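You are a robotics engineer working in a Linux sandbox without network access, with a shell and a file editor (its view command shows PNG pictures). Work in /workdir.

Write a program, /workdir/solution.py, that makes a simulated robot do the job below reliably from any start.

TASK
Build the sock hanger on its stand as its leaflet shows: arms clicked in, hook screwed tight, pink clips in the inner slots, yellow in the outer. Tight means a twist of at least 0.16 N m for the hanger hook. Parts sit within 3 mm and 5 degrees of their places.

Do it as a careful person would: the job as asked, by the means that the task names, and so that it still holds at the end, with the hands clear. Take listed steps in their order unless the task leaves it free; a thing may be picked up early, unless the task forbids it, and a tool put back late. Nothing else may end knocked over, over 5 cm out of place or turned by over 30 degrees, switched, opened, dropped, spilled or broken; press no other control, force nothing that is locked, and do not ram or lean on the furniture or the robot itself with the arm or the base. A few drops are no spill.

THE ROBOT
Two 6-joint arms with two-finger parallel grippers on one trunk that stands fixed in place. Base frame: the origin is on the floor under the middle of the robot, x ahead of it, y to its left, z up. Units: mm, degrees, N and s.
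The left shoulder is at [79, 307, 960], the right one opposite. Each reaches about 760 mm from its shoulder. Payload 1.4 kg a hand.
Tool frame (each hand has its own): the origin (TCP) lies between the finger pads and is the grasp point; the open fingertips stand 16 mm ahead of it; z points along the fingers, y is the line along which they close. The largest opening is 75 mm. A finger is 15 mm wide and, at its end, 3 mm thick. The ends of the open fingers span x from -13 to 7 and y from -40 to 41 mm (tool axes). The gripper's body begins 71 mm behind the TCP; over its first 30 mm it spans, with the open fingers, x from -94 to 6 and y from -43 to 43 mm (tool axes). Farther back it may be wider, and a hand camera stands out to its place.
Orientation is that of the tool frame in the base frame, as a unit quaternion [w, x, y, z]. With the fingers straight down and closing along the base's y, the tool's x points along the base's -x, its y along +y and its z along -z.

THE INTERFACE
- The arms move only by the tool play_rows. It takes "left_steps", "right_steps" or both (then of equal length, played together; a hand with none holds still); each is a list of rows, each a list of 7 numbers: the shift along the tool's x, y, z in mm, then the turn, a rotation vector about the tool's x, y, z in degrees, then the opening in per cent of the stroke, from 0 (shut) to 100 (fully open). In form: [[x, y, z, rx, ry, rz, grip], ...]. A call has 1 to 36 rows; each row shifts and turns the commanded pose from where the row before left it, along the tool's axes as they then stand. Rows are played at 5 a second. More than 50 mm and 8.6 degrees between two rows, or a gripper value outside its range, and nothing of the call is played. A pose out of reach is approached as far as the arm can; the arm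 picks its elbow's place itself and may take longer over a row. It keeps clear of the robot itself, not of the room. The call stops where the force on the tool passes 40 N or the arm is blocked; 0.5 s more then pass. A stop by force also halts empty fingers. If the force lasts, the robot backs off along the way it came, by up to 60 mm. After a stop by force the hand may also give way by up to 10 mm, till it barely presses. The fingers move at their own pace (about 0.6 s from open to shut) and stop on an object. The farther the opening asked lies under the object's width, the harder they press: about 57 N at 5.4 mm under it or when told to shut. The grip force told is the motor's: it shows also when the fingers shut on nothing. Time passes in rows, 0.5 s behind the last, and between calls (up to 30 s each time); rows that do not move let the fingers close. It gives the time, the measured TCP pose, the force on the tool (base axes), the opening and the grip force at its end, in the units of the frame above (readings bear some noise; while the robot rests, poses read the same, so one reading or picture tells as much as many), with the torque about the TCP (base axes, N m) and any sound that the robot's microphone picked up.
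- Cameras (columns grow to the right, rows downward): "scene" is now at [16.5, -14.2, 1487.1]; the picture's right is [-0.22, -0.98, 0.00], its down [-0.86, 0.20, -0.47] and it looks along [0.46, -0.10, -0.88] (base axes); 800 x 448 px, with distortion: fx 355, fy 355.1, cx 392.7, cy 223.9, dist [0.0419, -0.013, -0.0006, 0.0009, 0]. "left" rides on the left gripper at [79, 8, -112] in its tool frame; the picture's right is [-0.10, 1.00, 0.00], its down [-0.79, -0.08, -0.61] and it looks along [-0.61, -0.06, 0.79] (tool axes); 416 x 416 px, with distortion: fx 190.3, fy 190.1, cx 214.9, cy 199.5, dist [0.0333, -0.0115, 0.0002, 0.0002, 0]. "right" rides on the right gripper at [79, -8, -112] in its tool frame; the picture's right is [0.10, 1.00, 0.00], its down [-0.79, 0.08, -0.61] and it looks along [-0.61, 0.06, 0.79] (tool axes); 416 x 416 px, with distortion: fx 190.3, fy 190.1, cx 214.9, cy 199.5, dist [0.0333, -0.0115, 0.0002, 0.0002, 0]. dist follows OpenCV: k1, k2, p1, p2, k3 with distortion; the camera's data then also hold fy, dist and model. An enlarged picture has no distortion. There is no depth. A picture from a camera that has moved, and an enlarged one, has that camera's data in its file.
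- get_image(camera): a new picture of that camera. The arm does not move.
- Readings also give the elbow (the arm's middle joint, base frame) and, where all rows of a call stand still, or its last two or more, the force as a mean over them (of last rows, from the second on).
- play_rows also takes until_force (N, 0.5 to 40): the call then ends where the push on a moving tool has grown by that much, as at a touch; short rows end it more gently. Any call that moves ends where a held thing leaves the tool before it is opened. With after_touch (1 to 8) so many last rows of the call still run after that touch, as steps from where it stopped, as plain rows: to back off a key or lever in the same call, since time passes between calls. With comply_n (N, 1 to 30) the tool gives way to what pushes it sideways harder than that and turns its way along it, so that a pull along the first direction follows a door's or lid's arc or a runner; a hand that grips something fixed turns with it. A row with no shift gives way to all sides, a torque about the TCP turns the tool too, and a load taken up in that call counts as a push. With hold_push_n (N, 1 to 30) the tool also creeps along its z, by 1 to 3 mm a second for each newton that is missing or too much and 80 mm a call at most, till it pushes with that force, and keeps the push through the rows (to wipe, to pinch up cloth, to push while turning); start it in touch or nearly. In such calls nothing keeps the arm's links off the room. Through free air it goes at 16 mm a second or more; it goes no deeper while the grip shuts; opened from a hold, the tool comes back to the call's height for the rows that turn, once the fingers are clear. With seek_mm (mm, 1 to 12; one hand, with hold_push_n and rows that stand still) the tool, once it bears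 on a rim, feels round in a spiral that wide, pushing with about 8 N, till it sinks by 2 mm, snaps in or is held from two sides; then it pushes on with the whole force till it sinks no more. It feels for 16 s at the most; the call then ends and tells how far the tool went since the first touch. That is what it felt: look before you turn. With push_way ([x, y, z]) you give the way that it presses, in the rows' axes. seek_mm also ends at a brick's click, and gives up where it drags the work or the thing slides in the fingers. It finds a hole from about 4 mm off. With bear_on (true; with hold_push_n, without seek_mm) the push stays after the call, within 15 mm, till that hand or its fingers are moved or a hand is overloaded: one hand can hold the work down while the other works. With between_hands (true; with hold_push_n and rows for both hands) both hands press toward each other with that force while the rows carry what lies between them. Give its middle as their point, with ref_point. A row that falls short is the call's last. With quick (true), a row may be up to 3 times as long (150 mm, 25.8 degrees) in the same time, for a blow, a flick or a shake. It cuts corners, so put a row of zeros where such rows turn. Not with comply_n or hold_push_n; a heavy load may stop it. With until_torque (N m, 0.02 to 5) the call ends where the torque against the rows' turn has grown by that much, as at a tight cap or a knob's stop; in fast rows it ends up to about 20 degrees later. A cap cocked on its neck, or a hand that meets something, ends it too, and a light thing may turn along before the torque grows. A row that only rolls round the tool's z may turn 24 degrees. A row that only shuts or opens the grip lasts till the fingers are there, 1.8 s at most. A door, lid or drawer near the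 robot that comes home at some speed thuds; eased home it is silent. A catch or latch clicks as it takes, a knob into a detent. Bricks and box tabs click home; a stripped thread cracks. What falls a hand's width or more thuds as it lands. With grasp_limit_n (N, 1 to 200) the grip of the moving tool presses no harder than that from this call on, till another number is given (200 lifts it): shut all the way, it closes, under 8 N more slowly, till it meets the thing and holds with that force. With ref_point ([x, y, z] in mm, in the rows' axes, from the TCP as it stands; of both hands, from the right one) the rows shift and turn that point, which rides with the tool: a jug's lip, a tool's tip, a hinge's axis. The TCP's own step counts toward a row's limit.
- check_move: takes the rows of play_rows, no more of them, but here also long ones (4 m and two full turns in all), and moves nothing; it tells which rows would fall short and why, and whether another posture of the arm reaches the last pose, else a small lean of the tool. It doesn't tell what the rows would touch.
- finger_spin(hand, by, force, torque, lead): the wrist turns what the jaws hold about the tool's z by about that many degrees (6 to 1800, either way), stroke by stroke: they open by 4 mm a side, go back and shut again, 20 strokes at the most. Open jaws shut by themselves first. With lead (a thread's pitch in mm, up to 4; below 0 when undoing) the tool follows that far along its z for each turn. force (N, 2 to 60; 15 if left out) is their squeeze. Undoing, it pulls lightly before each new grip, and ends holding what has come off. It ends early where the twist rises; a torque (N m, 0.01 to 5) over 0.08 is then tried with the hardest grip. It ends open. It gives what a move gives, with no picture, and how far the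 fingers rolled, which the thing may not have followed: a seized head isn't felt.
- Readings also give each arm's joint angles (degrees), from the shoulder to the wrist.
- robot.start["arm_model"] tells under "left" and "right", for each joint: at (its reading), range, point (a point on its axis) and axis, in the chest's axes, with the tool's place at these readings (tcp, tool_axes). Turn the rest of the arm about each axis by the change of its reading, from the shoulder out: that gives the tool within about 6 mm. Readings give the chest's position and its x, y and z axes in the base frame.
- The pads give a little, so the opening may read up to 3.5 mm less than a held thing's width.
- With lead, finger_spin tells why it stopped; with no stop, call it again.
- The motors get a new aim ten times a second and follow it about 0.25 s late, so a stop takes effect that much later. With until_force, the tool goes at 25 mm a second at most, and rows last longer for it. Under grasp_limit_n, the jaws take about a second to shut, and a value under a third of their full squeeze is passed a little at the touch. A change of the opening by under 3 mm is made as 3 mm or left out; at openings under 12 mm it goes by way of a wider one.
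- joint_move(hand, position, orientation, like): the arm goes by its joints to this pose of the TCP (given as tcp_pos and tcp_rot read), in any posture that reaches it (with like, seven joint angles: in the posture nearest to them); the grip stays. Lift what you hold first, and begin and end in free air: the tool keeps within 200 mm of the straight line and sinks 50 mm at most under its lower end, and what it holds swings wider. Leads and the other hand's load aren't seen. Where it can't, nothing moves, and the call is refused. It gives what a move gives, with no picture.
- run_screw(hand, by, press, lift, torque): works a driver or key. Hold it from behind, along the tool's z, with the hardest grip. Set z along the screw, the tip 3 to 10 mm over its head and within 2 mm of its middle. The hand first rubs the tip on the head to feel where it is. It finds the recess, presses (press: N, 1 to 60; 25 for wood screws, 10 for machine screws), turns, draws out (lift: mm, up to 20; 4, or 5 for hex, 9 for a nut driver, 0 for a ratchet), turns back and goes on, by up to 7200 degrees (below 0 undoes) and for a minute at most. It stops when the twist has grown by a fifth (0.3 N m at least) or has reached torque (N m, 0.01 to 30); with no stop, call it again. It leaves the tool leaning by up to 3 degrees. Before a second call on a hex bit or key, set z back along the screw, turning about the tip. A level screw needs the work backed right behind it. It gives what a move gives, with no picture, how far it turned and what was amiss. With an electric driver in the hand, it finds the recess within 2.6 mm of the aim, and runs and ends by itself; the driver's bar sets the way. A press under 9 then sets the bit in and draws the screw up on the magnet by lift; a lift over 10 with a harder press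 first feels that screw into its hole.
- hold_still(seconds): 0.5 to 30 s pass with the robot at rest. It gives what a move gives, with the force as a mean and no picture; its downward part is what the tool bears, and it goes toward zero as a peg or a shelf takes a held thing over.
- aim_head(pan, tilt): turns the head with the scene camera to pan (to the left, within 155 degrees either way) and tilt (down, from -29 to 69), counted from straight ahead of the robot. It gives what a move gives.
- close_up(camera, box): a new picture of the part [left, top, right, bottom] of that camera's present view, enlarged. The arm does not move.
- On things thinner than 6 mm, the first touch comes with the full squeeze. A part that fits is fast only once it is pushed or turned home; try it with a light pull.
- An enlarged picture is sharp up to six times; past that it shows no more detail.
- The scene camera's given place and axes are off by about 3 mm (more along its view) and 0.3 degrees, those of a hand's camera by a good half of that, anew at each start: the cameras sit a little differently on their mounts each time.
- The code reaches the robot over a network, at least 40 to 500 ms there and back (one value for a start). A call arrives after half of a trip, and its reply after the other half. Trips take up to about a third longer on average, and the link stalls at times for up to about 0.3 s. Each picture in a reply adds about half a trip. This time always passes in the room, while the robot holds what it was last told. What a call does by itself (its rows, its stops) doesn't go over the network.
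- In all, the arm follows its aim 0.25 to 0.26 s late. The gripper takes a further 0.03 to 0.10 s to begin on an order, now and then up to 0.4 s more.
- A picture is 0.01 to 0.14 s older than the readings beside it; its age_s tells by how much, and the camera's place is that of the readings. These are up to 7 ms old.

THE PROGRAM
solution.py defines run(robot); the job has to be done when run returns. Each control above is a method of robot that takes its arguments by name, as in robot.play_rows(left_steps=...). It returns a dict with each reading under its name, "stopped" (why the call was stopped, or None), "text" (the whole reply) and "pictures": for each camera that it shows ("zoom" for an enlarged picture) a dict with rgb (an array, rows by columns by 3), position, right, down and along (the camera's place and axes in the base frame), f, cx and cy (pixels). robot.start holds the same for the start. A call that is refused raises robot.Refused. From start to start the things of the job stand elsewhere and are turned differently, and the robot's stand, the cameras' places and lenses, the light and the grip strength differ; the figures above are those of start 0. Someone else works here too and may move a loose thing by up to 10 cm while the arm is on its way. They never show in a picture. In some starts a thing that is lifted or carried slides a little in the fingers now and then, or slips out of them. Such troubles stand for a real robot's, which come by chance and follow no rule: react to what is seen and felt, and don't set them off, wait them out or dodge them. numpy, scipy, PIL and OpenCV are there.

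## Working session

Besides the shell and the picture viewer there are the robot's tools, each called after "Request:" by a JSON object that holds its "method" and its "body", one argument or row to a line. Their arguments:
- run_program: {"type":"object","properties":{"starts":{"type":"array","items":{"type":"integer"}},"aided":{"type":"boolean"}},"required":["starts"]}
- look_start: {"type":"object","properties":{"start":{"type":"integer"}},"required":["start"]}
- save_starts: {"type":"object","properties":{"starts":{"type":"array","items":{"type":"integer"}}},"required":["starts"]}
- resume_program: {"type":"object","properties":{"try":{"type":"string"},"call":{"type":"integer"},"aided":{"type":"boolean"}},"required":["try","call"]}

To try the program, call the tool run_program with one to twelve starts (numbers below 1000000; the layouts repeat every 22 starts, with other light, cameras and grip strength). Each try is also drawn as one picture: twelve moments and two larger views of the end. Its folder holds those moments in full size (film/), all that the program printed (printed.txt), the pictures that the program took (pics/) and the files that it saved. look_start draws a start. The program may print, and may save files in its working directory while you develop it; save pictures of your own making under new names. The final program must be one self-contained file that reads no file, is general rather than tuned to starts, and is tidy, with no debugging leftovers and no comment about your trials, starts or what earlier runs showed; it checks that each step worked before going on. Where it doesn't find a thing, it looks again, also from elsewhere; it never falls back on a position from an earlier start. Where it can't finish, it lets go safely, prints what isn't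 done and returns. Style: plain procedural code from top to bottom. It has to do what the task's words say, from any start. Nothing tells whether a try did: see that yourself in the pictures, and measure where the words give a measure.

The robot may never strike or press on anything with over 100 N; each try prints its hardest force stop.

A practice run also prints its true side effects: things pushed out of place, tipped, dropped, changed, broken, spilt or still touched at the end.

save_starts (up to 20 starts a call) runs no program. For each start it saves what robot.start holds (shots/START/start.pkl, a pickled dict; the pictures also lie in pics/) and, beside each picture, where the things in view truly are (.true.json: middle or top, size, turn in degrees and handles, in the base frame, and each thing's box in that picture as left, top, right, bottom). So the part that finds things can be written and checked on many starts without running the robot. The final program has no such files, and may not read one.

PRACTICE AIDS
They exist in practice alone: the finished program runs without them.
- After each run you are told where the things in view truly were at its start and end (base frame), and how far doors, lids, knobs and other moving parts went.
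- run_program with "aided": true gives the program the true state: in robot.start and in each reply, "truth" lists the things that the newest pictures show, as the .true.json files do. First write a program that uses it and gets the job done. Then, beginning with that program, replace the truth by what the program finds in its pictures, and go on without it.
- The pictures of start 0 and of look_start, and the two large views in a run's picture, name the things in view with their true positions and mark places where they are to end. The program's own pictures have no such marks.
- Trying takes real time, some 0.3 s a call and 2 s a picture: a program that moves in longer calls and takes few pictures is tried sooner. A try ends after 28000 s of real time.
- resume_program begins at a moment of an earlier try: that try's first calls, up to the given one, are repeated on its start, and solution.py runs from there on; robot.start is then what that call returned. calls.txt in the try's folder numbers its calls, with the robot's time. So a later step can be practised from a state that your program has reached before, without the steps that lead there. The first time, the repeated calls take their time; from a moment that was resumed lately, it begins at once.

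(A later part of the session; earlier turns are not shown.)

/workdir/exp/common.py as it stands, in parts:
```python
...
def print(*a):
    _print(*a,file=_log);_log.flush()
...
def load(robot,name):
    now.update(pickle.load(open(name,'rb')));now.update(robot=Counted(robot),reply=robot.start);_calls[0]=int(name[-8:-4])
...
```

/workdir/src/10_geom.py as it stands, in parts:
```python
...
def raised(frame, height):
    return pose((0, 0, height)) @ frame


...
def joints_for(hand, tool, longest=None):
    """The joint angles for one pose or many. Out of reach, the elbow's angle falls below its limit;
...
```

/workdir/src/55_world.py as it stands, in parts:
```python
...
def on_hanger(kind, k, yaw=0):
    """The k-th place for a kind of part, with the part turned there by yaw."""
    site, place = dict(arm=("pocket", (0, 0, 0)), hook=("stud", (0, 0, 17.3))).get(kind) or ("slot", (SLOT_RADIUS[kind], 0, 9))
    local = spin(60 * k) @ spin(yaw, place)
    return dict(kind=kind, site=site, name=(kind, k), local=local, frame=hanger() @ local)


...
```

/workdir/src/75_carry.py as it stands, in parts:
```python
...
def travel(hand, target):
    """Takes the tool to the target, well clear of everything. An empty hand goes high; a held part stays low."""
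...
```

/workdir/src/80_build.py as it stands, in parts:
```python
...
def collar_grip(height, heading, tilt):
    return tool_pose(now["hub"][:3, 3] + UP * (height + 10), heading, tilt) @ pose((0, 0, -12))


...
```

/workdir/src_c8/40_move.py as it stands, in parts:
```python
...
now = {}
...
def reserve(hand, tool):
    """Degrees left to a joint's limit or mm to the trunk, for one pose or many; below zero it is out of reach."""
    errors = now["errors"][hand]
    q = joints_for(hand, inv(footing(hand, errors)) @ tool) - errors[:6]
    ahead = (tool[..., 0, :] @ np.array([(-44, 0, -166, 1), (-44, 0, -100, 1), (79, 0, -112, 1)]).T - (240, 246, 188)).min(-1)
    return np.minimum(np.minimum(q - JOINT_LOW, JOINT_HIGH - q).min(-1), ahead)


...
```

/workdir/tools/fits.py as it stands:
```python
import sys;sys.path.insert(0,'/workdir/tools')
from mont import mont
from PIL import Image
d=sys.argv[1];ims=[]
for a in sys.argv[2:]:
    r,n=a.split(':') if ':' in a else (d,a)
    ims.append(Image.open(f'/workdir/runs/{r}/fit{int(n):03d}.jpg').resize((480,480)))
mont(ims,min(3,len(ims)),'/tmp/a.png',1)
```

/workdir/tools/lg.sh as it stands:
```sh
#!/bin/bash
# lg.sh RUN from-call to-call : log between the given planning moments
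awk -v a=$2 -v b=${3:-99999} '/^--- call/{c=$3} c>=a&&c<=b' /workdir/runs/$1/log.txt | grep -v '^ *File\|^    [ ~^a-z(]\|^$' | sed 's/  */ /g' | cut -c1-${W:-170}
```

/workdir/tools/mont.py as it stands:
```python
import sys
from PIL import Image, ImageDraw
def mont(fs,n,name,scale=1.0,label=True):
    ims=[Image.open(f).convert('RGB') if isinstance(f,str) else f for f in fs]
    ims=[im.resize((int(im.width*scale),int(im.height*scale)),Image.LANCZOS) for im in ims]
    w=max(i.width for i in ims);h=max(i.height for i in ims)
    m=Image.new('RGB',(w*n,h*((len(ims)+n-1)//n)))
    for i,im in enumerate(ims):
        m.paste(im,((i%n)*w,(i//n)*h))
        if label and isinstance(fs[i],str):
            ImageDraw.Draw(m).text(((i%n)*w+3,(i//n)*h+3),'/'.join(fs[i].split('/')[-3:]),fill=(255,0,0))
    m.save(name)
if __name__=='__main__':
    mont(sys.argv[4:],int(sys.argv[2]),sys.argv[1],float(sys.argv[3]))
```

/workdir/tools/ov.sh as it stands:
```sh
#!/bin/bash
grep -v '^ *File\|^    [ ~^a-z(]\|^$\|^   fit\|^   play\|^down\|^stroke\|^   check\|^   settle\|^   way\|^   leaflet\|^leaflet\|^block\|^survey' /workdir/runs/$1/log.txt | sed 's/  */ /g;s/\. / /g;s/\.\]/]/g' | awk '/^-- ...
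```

```bash
cd /workdir && W=190 tools/lg.sh 039_start8 440 | head -50; tail -30 runs/039_start8/calls.txt | cut -c1-200
```

```text
--- call 440 real 476
685.9 hook table [323. 181. 717.] right -> stud ('hook', 0) 20 25 [0.0]
 way 19 [775, 855, 915, 914, 911, 910, 912, 955] 6.0
 way 22 [1011, 931, 925, 937, 943, 942, 934, 921, 891, 811] 3.0
 fit 81 find r 0.76 330 [ 0.83 -1. 0.9 -0. 0.35 -2.76]
 fit 82 find r 0.89 348 [ 1. 0.77 -0.04 -0.01 -0.13 0.55]
 settle 3 [-1.44 -0.84 -0.68 -0.06 -0.12 0.05] 30
 fit 83 in_hand r 0.89 273 [-0.91 -0.02 -0.7 0.13 0.19 -0.12]
 way 56 [775, 795, 816, 879, 877] 4.0
 fit 84 in_hand r 0.87 273 [-0.13 0.02 0.03 0.02 0.34 0. ]
 fit 85 see_hub r 0.77 835 [ 0.46 0.15 0.17 -0.04 0.17 0.05]
 fit 86 see_hub r 0.79 728 [ 0.34 -0.71 0.73 0.04 0.12 -0.05]
 play#468 onto_stud 4 r t 735.7 [ 505.51 -122.62 845.51] F [-6.1 -3.8 3.2] op 36.2 
screwing right 30 -75 120
 way 8 [861, 900, 918, 918, 919, 920, 922, 922, 922, 921, 919, 918, 917, 933, 936, 901] 1.0
 play#472 travel r t 752.7 [ 537.21 -113.02 887.42] F [ 4.5 1.1 16.5] op 65.0 
 fit 87 see_hub r 0.62 608 [-5.13 1.56 0.76 -1.84 -4.36 0.53]
 fit 88 see_hub r 0.65 645 [-4.65 1.43 1.36 -2.05 -5.08 0.5 ]
 fit 89 see_hook r 0.64 246 [-0.02 -0.1 0.14 0.26 0.08 7.44]
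 play#476 screw_tight r t 755.6 [ 528.84 -118.24 872.37] F [ 7.7 -0.7 12.8] op 65.9 stopped in row 4 (right hand): the force on the tool passed its limit at 40 N (the readings are from after
SETBACK the hand met something at the hook
 way 5 [900, 912, 920, 921, 914, 900, 980] 4.0
SETBACK the hanger is not seen on its stand
SETBACK the hanger is not seen on its stand
SETBACK the hanger is not seen on its stand
SETBACK the hanger is not seen on its stand
SETBACK the hanger is not seen on its stand
LEFT ['6 pink part(s) not in place', '6 yellow part(s) not in place', 'hook not tight']
496 771.4 s close_up
497 771.7 s close_up
498 772.0 s close_up
499 773.3 s close_up
500 773.5 s close_up
501 773.9 s close_up
502 774.1 s close_up
503 774.4 s close_up
504 774.7 s close_up
505 775.0 s close_up
506 775.3 s close_up
507 775.6 s close_up
508 776.9 s close_up
509 777.2 s close_up
510 777.5 s close_up
511 777.8 s close_up
512 778.0 s close_up
513 778.3 s close_up
514 778.6 s close_up
515 778.9 s close_up
516 779.2 s close_up
517 780.5 s close_up
518 780.8 s close_up
519 781.1 s close_up
520 781.4 s close_up
521 781.6 s close_up
522 781.9 s close_up
523 782.2 s close_up
524 782.5 s close_up
525 782.8 s close_up
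```

View /workdir/runs/039_start8/film.png

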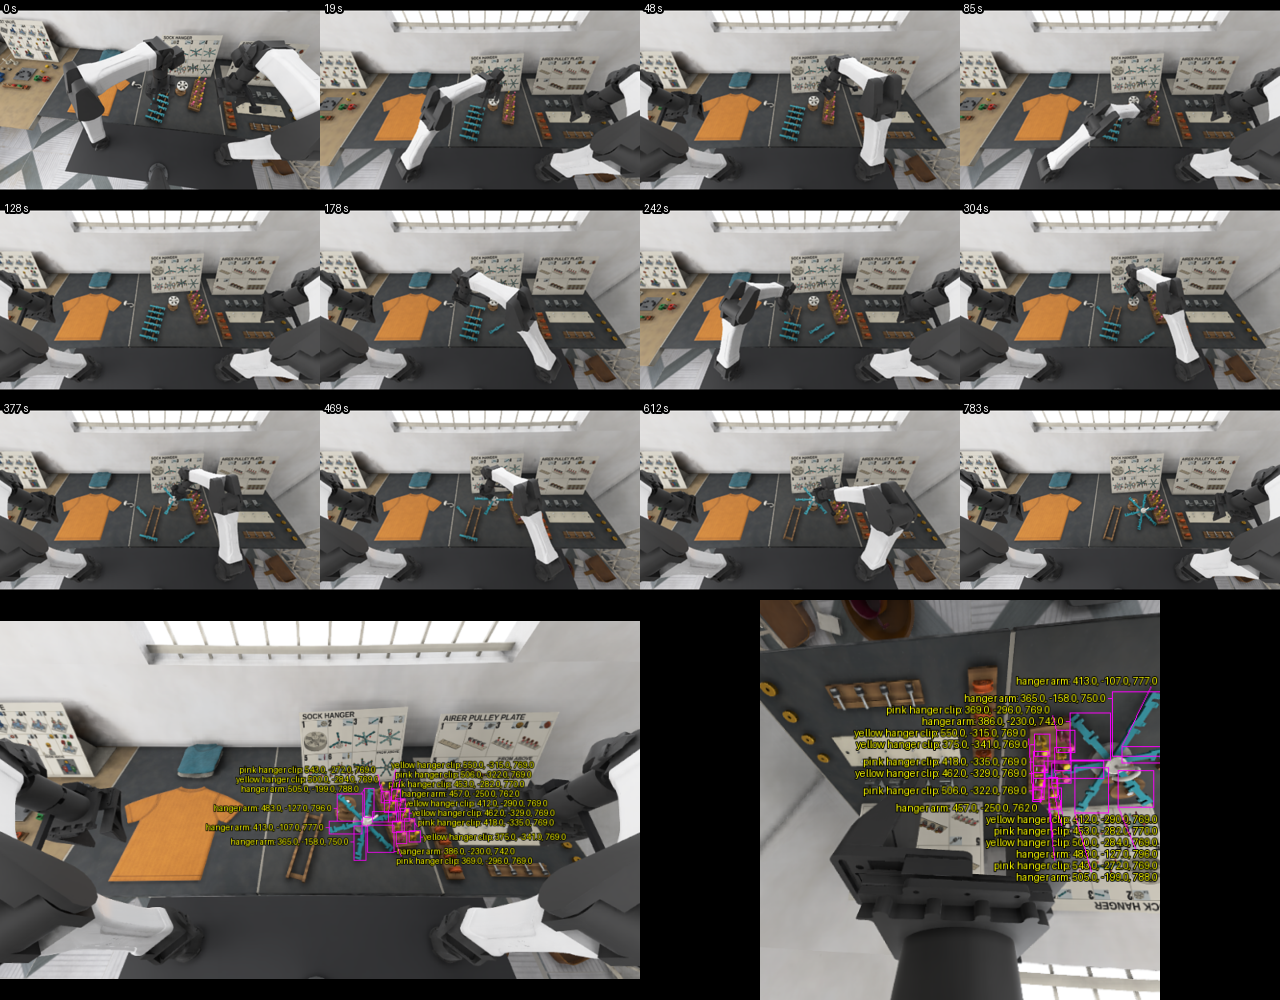

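```bash
cd /workdir && python3 tools/fits.py 039_start8 83 84 86 87 88 89; sed -n 462,482p runs/039_start8/calls.txt | cut -c1-200; ls runs/039_start8/pics | tail -80 | head -20
```

```text
462 726.0 s play_rows
463 726.2 s close_up
464 727.5 s play_rows
465 728.6 s play_rows
466 729.7 s play_rows
467 731.4 s play_rows
468 735.7 s play_rows
469 737.4 s play_rows
470 738.7 s play_rows
471 746.9 s play_rows
472 752.7 s play_rows
473 752.9 s close_up
474 753.5 s close_up
475 754.2 s close_up
476 755.6 s play_rows
477 757.0 s play_rows
478 758.5 s play_rows
479 760.0 s play_rows
480 765.9 s play_rows
481 766.1 s close_up
482 766.4 s close_up
531_zoom.json
531_zoom.png
532_zoom.json
532_zoom.png
533_zoom.json
533_zoom.png
534_zoom.json
534_zoom.png
535_zoom.json
535_zoom.png
536_zoom.json
536_zoom.png
537_zoom.json
537_zoom.png
538_zoom.json
538_zoom.png
539_zoom.json
539_zoom.png
540_zoom.json
540_zoom.png
```

View /tmp/a.png

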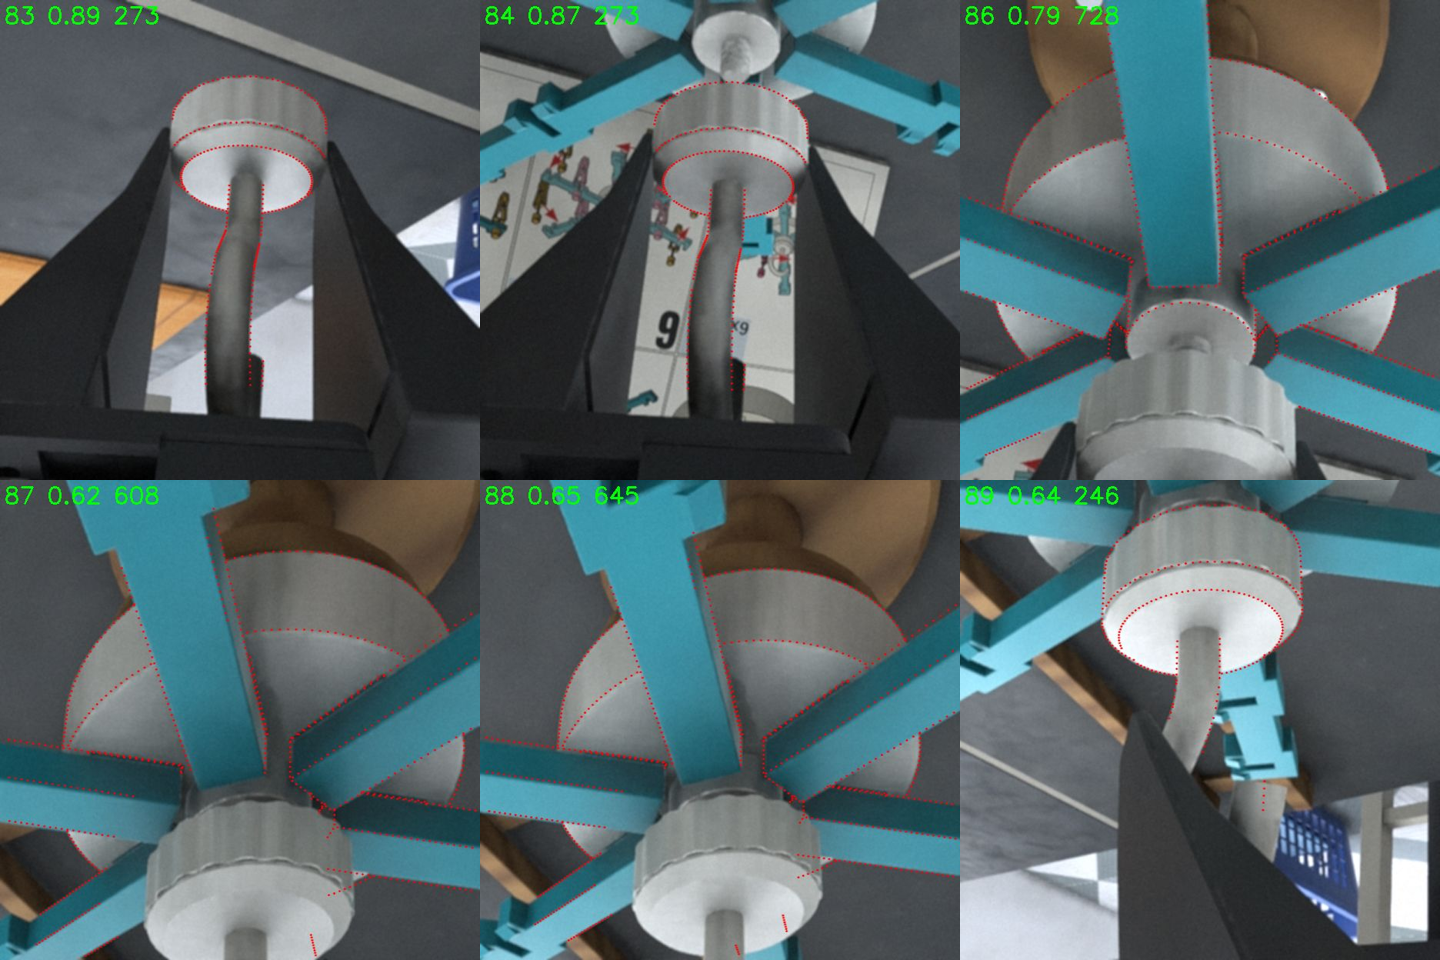

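```bash
cd /workdir && cat > /tmp/t8.py <<'E'
exec(open('/workdir/tools/dev.py').read())
now.update(pickle.load(open('/workdir/runs/039_start8/at0440.pkl','rb')))
print(now['hub'][:3,3])
p=json.load(open(sorted(glob.glob('/workdir/runs/039_start8/pics/47*_zoom.json'))[0]));print(p)
hand='right'
now['things']=[t for t in now['things'] if t['kind']!='hook']
target=raised(collar_grip(17.3,120,30),25);print(target[:3,3],joints_for(hand,target),reserve(hand,target))
for hd in (-60,-80,-100):
  for yaw in (0,60,120):
    now['built']['hook',0]=on_hanger('hook',0,yaw)
    start=raised(collar_grip(15,hd,25),18)
    where=lambda h:start
    now['width'][hand]=66
    def move(h,*P):
        print(np.array([np.r_[p[:3,3]-target[:3,3]] for p in P[-8:]]).round().astype(int).tolist());return True
    travel(hand,target)
E
python3 /tmp/t8.py
```

```text
[ 505.73 -125.12  809.5 ]
{'position': [476.1, 121.6, 793.1], 'right': [-0.9221, 0.3788, 0.0794], 'down': [0.0668, -0.0464, 0.9967], 'along': [0.3813, 0.9243, 0.0174], 'f': 459.4, 'cx': 216.0, 'cy': 330.1, 'age_s': 0.071}
[ 508.73 -130.31  872.19] [  15.5    59.75   39.81   88.66   61.05 -106.63] 7.906476508496567
   way 27 [863, 922, 941, 941, 941, 942, 942, 941, 940, 938, 936, 935, 936, 938, 872] 21.0
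[[24, -1, 64], [27, 2, 65], [30, 4, 66], [32, 7, 67], [31, 7, 50], [5, -1, 30], [0, 0, 11], [0, 0, 0]]
   way 15 [863, 922, 941, 941, 941, 942, 942, 941, 940, 938, 936, 935, 936, 938, 872] 5.0
[[24, -1, 64], [27, 2, 65], [30, 4, 66], [32, 7, 67], [31, 7, 50], [5, -1, 30], [-2, -3, 10], [0, 0, 0]]
   way 17 [863, 922, 921, 922, 923, 924, 924, 924, 923, 921, 919, 918, 936, 938, 883] 5.0
[[27, 2, 65], [30, 4, 66], [32, 7, 67], [35, 10, 68], [34, 10, 51], [8, 2, 31], [0, 0, 11], [0, 0, 0]]
   way 31 [863, 940, 937, 935, 936, 937, 938, 938, 938, 937, 936, 935, 934, 935, 937, 883] 5.0
[[25, 0, 64], [28, 3, 65], [30, 5, 66], [33, 7, 67], [31, 7, 50], [5, -1, 30], [0, 0, 11], [0, 0, 0]]
   way 15 [863, 901, 937, 935, 936, 937, 938, 938, 938, 937, 936, 935, 934, 935, 937, 882] 5.0
[[25, 0, 64], [28, 3, 65], [30, 5, 66], [33, 7, 67], [31, 7, 50], [5, -1, 30], [-3, -3, 11], [0, 0, 0]]
   way 23 [863, 939, 936, 935, 936, 937, 938, 938, 938, 937, 936, 935, 934, 935, 938, 883] 5.0
[[28, 3, 65], [30, 5, 66], [33, 7, 67], [35, 10, 68], [34, 10, 51], [8, 2, 31], [0, 0, 11], [0, 0, 0]]
   way 2029 [863, 929, 944, 927, 928, 929, 931, 933, 934, 935, 934, 934, 933, 933, 934, 937, 883] 1000.0
[[25, 1, 64], [28, 3, 64], [30, 5, 65], [33, 8, 66], [31, 7, 50], [6, 0, 30], [0, 0, 11], [0, 0, 0]]
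   way 1097 [863, 859, 927, 927, 928, 929, 931, 933, 934, 935, 934, 934, 933, 933, 934, 937, 882] 21.0
[[25, 1, 64], [28, 3, 64], [30, 5, 65], [29, 5, 49], [4, -3, 29], [6, 0, 30], [-2, -2, 11], [0, 0, 0]]
   way 2023 [863, 929, 944, 927, 928, 929, 931, 933, 934, 935, 934, 934, 933, 933, 934, 937, 902] 1000.0
[[28, 3, 64], [30, 5, 65], [33, 8, 66], [35, 10, 68], [34, 10, 51], [8, 2, 31], [0, 0, 11], [0, 0, 0]]
```

```bash
cd /workdir && for s in 1 3 10 18; do echo "== $s"; tools/ov.sh 039_start$s | grep -B2 -A1 "SETBACK" | cut -c1-140; done; echo; for s in 1 3 5 7 10 14 18; do echo "== $s"; grep "^stroke" runs/039_start$s/log.txt | tail -3 | cut -c1-70; grep "^leaflet\|^block" runs/039_start$s/log.txt | head -5; done
```

```text
== 1
#254 374.9 arm table [164 256 733] left -> table None via -80 36 [15.8]
#273 402.7 arm table [267 352 732] left -> pocket ('arm', 0) 3 15 25 [5.3]
SETBACK the arm part has slipped
SETBACK the left hand stopped on its way: stopped in row 1 (left hand): the held thing left the tool; the commanded pose is now th
#294 425.6 arm table [268 362 733] left -> pocket ('arm', 0) 3 15 25 [11.3]
== 3
peg -1.5 [24.11 -0.9 -1.69]
#231 363.3 arm table [528 295 738] left -> table None via -40 31 [1.0, 8.7]
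SETBACK the fingers did not get the arm part
#256 403.0 arm table [571 273 738] left -> table None via -40 31 [1.0, 8.8]
== 10
seat [-0.76 1.33 0.88 0.74 0.06 -0.01] -1.3 0.89 4.4
#857 1368.5 pink hole [378 -97 800] right -> slot ('pink', 4) -60 25 [7.4]
SETBACK the pink part is not where it was seen
#871 1386.2 pink hole [378 -97 800] right -> slot ('pink', 4) via 70 45 [13.2]
--
seat [ 1.29 0.69 1.22 -0.32 -1.64 -1.19] -0.7 0.84 6.1
#1142 1752.3 yellow hole [ 313 -266 800] right -> slot ('yellow', 3) 21 25 [0.0]
SETBACK the yellow part is not where it was seen
#1156 1766.7 yellow hole [ 303 -290 800] right -> slot ('yellow', 3) 16 25 [0.0]
== 18
#384 642.0 hook table [417 -57 718] right -> stud ('hook', 0) 60 40 [0.1]
screwing right 50 -35 80
SETBACK the hook is not seen on the stud
screwing right 50 -35 80
--
short 1.0 8.4
short 0.9 9.2
SETBACK the hand's camera does not make out an arm's slot
#865 1292.9 pink slot [ 541 -100 818] left -> slot ('pink', 1) -38 50 [inf, 0.3, 0.0, 0.0, 0.0]

== 1
stroke 17 33 -102 9.5 -9.2 0.23 None
stroke 17 27 -108 9.52 -10.4 0.31 None
stroke 17 21 -114 9.5 -11.2 0.43 None
leaflet 11.0 [0. 0. 0.]
block 2.5 [0. 0. 0.]
leaflet 5.6 [0. 0. 0.]
block 2.5 [0. 0. 0.]
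leaflet 10.4 [0. 0. 0.]
== 3
stroke 23 73 -78 9.39 -8.8 0.31 None
stroke 23 67 -85 9.44 -9.6 0.32 None
stroke 23 65 -86 9.45 -11.1 0.2 stopped in row 3 (right hand): the tor
leaflet 60.5 [0. 0. 0.]
block 24.1 [0. 0. 0.]
leaflet 60.5 [0. 0. 0.]
block 24.1 [0. 0. 0.]
leaflet 61.3 [0. 0. 0.]
== 5
stroke 27 58 -74 9.29 -9.0 0.32 None
stroke 27 52 -79 9.27 -9.8 0.31 None
stroke 27 48 -83 9.28 -12.2 0.2 stopped in row 3 (right hand): the tor
leaflet -29.0 [0. 0. 0.]
leaflet -2.2 [ 2.4  30.57  2.64]
leaflet 7.9 [ 1.29 38.21  0.96]
block 42.1 [0. 0. 0.]
leaflet 4.9 [0. 0. 0.]
== 7
stroke 15 9 51 9.62 -9.2 0.3 None
stroke 15 3 46 9.58 -9.9 0.33 None
stroke 15 -2 42 9.61 -12.3 0.48 None
leaflet 34.4 [0. 0. 0.]
block -7.1 [0. 0. 0.]
block -2.1 [  3.39   0.55 179.07]
block 1.4 [ 7.46  0.25 -0.68]
leaflet 34.4 [0. 0. 0.]
== 10
stroke 13 28 -141 9.25 -9.7 0.33 None
stroke 13 23 -145 9.29 -10.1 0.3 None
stroke 13 18 -148 9.31 -12.3 0.46 None
leaflet 48.6 [0. 0. 0.]
block -73.3 [0. 0. 0.]
block -37.7 [-40.73   5.89 165.61]
block -11.5 [-92.37  28.23 -27.72]
leaflet 47.4 [0. 0. 0.]
== 14
stroke 13 -20 -177 9.6 -9.4 0.3 None
stroke 13 -26 177 9.62 -11.0 0.4 None
stroke 13 -28 176 9.65 -12.3 0.23 stopped in row 3 (right hand): the t
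leaflet -14.1 [0. 0. 0.]
leaflet 13.3 [ 3.44 20.99  4.64]
block 31.6 [0. 0. 0.]
leaflet 14.5 [0. 0. 0.]
block 31.6 [0. 0. 0.]
== 18
stroke 1 45 -90 9.34 -9.6 0.28 None
stroke 1 39 -96 9.37 -9.9 0.27 None
stroke 1 34 -102 9.39 -11.2 0.39 None
leaflet -27.1 [0. 0. 0.]
leaflet -5.7 [-0.56 16.26 -3.3 ]
block -14.1 [0. 0. 0.]
block 2.0 [-11.88   0.52 174.77]
leaflet -9.1 [0. 0. 0.]
```

```bash
cd /workdir && W=200 tools/lg.sh 039_start1 273 274 | head -20; echo; W=200 tools/lg.sh 039_start3 231 232 | head -14; echo; W=200 tools/lg.sh 039_start10 857 858 | head -8;  W=200 tools/lg.sh 039_start10 1142 1143 | head -8; echo; grep -B6 "hook is not seen\|arm's slot" runs/039_start18/log.txt | cut -c1-200 | sed 's/  */ /g'; grep -n "limit at" runs/039_start18/log.txt | cut -c1-250
```

```text
--- call 273 real 257
402.7 arm table [267. 352. 732.] left -> pocket ('arm', 0) 3 15 25 [5.3]
 way 28 [782, 862, 895, 888, 893, 862, 784] 2.0
 fit 48 find l 0.94 381 [-1.08 0.67 0.4 -0.28 -0.31 0.03]
 fit 49 find l 0.92 311 [-0.81 -0.01 0.07 -0.31 0.5 0.27]
SETBACK the arm part has slipped
 way 5 [790, 782] 1.0
 play#282 travel l t 416.6 [273.77 329.13 790.74] F [ 0.1 1. -0.5] op 0.0 stopped in row 1 (left hand): the held thing left the tool; the commanded pose is now the measured one ['stopped in row 1 (lef
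SETBACK the left hand stopped on its way: stopped in row 1 (left hand): the held thing left the tool; the commanded pose is now the measured one
 way 13 [816, 896, 916, 916, 916, 916, 976] 2.0
 check ('arm', 1) 0.95 472 [ 0.39 -0.18 -0.02 -0.27 -0.01 0.44]
 check ('arm', 5) 0.92 496 [-0.22 0.43 0.02 0.26 -0.05 -0.04]
 check ('arm', 3) 0.99 357 [-0.21 -0.3 0.07 0.13 0.08 -0.07]
 check ('arm', 4) 0.94 491 [-0.77 0.26 -0.08 0.46 0.52 -0.11]
 check ('arm', 2) 0.94 479 [ 0.14 -0.35 0.03 -0.3 0.13 -0.16]
 leaflet 0.98 780 [112.79 0.81 5.81 0. -0. 12.01]
survey [('arm', [268.0, 362.0, 733.0], 5), ('hook', [318.0, 413.0, 740.0], 101)] 12 built 5 twist -0.0
leaflet 5.6 [0. 0. 0.]
block 2.5 [0. 0. 0.]

--- call 231 real 240
363.3 arm table [528. 295. 738.] left -> table None via -40 31 [1.0, 8.7]
 way 8 [859, 906, 916, 920, 918, 910, 919, 999] 1.0
 way 18 [1008, 932, 918, 923, 926, 925, 922, 917, 892, 812] 2.0
 fit 36 find l 0.91 238 [ 0.14 0.5 -0.75 -0.05 -0.85 0.08]
 fit 37 find l 0.89 228 [ 0.07 -0.19 -0.48 0.05 -0.04 0.08]
 play#244 <genexpr> l t 391.8 [514.06 265.96 796.04] F [ 4.3 -1.4 -1.1] op 0.0 stopped in row 3 (left hand): the held thing left the tool; the commanded pose is now the measured one ['stopped in row 3
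SETBACK the fingers did not get the arm part
 way 11 [821, 901, 907, 912, 915, 915, 912, 905, 941] 2.0
 check ('arm', 5) 0.88 490 [ 0.46 0.11 0.67 0.35 -0.11 -0.19]
 check ('arm', 3) 0.97 511 [-0.27 0.4 0.3 0.57 0.64 -0.03]
 check ('arm', 1) 0.95 427 [ 0.65 -0.32 0.89 -0.45 -0.79 0.48]
 check ('arm', 0) 0.96 471 [ 0.34 -0.22 0.67 -0.41 -0.38 -0. ]
 leaflet 0.96 685 [33.43 0.15 -2.09 -0. -0. -0.28]

--- call 857 real 1029
1368.5 pink hole [378. -97. 800.] right -> slot ('pink', 4) -60 25 [7.4]
 way 8 [861, 914, 914, 914, 914, 914, 854] 1.0
 fit 247 find r 0.49 240 [ 8.02 -2.04 -5.96 2.76 0.18 -0.01]
SETBACK the pink part is not where it was seen
 way 6 [882, 902, 903, 903, 903, 902, 982] 0.0
 check ('arm', 5) 0.88 262 [ 0.65 -0.05 0.21 0.35 0.33 0.38]
 check ('arm', 1) 0.86 459 [ 0.08 -0.22 0.23 -0.69 0.01 -0.61]
--- call 1142 real 1346
1752.3 yellow hole [ 313. -266. 800.] right -> slot ('yellow', 3) 21 25 [0.0]
 way 6 [864, 900, 903, 894] 1.0
 fit 329 find r 0.07 276 [ 2.83 -10.44 -5.37 0.22 -0.12 -0. ]
SETBACK the yellow part is not where it was seen
 way 6 [880, 900, 901, 901, 901, 901, 960] 0.0
 check ('arm', 5) 0.64 242 [-2.73 -0.17 -2. 0.17 0.39 0.27]
 check ('arm', 1) 0.78 459 [ 0.09 -0.35 -0.09 -0.51 -0.35 -0.38]

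stroke 21 56 80 9.29 -6.9 0.13 None
 fit 165 see_hub r 0.8 461 [-0.15 1.42 0.63 0.07 -0.26 0.3 ]
 fit 166 see_hook r 0.57 189 [-0.22 -0.63 0.74 -0.33 0.18 -0.01]
stroke 21 45 68 9.7 -6.6 0.07 None
 fit 167 see_hub r 0.69 493 [-0.54 0.65 0.54 -0.12 0.29 0.55]
 fit 168 see_hook r 0.47 197 [-0.01 -0.17 -0.89 0.04 0.06 -0.09]
SETBACK the hook is not seen on the stud
--
 fit 254 see_slot l 0.85 404 [ 0.6 0.77 -0.2 -0.29 0.15 0.44]
short 1.0 8.4
 fit 255 see_slot l 0.87 404 [ 0.56 0.58 -0.2 -0.28 0.11 0.52]
short 0.9 9.2
 fit 256 see_slot l 0.38 296 [-0.91 -1.04 2.66 0.09 0.13 -0.36]
 fit 257 see_slot l 0.44 294 [-6.71 -2.98 1.36 1.82 -0.79 -4.1 ]
SETBACK the hand's camera does not make out an arm's slot
57:   play#153 into_pocket 26 l t 253.9 [625.7  -73.08 822.29]  F [-4.4  1.1  7.8] op 10.8 stopped in row 5 (left hand): the force on the tool passed its limit at 45 N (the readings are from after the stop); the commanded pose is now the measured one
```

```bash
cd /workdir && ls runs/039_start18 | grep -v "^fit\|^at0\|^sv\|^pano"; cat runs/039_start18/printed.txt | cut -c1-300 | tail; for s in 3 18; do grep "^seat" runs/039_start$s/log.txt | sed 's/  */ /g'; echo; done
```

```text
at1010.pkl
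at1041.pkl
at1086.pkl
at1117.pkl
at1155.pkl
at1197.pkl
at1231.pkl
at1266.pkl
at1305.pkl
at1334.pkl
at1366.pkl
calls.txt
film
film.png
log.txt
pics
printed.txt
solution.py
['the hook is not seen on the stud', "the hand's camera does not make out an arm's slot", '']
calls 1437 real 1638 built 19
seat [-0.01 1.16 1.6 0.26 -1.49 0.2 ] -1.1 0.96 4.9
seat [-0.13 -1.73 1.21 -0.59 -0.08 2.56] -1.7 0.86 4.5
seat [-0.48 -0.02 0.71 1.2 -0.66 -0.47] -0.0 0.88 6.9
seat [ 0.45 0.86 1. 0.11 -1.42 -0.11] -0.9 0.85 5.5
seat [-0.79 0.92 0.75 1.61 0. 0.74] -0.9 0.89 4.6
seat [ 0.2 -0.01 1.44 0.92 0.02 0.27] 0.0 0.93 7.0
seat [ 0.27 0.96 1.69 -0.77 -1.35 3.03] -0.9 0.9 5.2
seat [-0.38 0.09 0.41 3.28 -1.18 -0.03] -0.1 0.89 5.3
seat [ 0.08 -0.35 0.51 1.52 -1.33 -1.5 ] -0.4 0.87 6.2
seat [ 1.48 1.21 1.79 0.39 -0.93 -7.92] -1.2 0.89 5.6
seat [-0.91 0.11 0.67 1.47 0.51 1.72] 0.1 0.9 7.0
seat [ 1.17 1.18 1.22 0.24 -0.89 0.65] -1.2 0.83 4.9
seat [-0.36 0.98 0.71 1.36 -0.57 1.1 ] -1.0 0.88 4.5
seat [-0.11 0.46 0.65 0.96 -0.71 -0.67] -0.5 0.87 4.6

seat [-0.37 0.05 0.89 1.11 -0.31 -1.62] 0.1 0.84 8.0
seat [-0.12 0.14 1.77 1.3 -0.58 -0.68] 0.0 0.86 6.5
seat [ 0.25 0.19 0.84 1.85 -0.53 10.29] -0.2 0.81 4.2
seat [ 0.43 2.3 1.33 1.99 -1.14 2.88] -2.3 0.83 2.7
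seat [-0.32 0.36 1.87 1.2 -0.16 -0.77] -0.1 0.87 5.9
seat [0.31 1.31 0.51 0.52 0.06 0.66] -1.3 0.86 5.5
seat [ 0.23 1.39 1.41 0.67 -1.59 1.46] -1.4 0.89 4.8
seat [ 0.19 -0.59 0.67 1.59 0.38 -0.89] -0.6 0.88 5.4
seat [ 0.07 1.04 1.59 -0.79 -0.96 2.75] -1.0 0.79 4.5
seat [-0.4 0.21 1.02 1.46 -0.72 0.03] -0.1 0.87 6.2
seat [ 0.08 -0.47 0.35 -0.36 0.07 -0.44] 0.5 0.89 6.2
seat [-0.77 -0.03 0.63 1.35 -1.36 2.76] -0.0 0.79 6.9
seat [ 2.31 2.39 1.44 0.57 -1.01 2.38] -2.4 0.87 4.2
seat [-0.22 2.01 1.28 2.41 1.5 -4.9 ] 2.0 0.79 6.1
seat [1.04 0.43 0.42 1.79 0.86 0.47] -0.4 0.8 3.7
seat [-0.41 0.3 0.7 1.4 -0.49 0.13] 0.3 0.86 5.0
seat [-0.48 1.04 0.98 1.58 -1.38 -0.57] -1.0 0.83 4.2
seat [-0.83 0.64 0.45 1.93 -1.18 1.72] -0.6 0.77 4.1
```

```bash
cd /workdir && for f in runs/03[3-9]_*/log.txt; do awk -v f=$(basename $(dirname $f)) '/ -> /{last=$0} /left the tool/&&/play#/{print f, substr(last,1,70), "|", $1,$2,$5,$6,$7,$8}' $f; done | sed 's/  */ /g' | cut -c1-170; ls -d runs/03[3-9]_* | wc -l
```

```text
033_start7 617.5 arm table [441. 255. 732.] left -> pocket ('arm', 5) -47 25 [4 | play#430 travel 636.4 [559.84 77.41 890.44]
037_start5 573.8 arm table [321. 235. 733.] right -> pocket ('arm', 1) 9 86 46 [ | play#339 travel 609.1 [326.51 252.53 905.63]
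039_start1 402.7 arm table [267. 352. 732.] left -> pocket ('arm', 0) 3 15 25 [5 | play#282 travel 416.6 [273.77 329.13 790.74]
039_start3 363.3 arm table [528. 295. 738.] left -> table None via -40 31 [1.0, | play#244 <genexpr> 391.8 [514.06 265.96 796.04]
039_start8 554.2 arm table [270. 131. 738.] right -> pocket ('arm', 3) 30 20 [1 | play#364 travel 570.5 [358.22 35.4 796.07]
37
```

```bash
cd /workdir && python3 tools/fits.py 039_start18 255 256 168 039_start10:247 039_start10:329 039_start1:49
```

```text
(no output)
```

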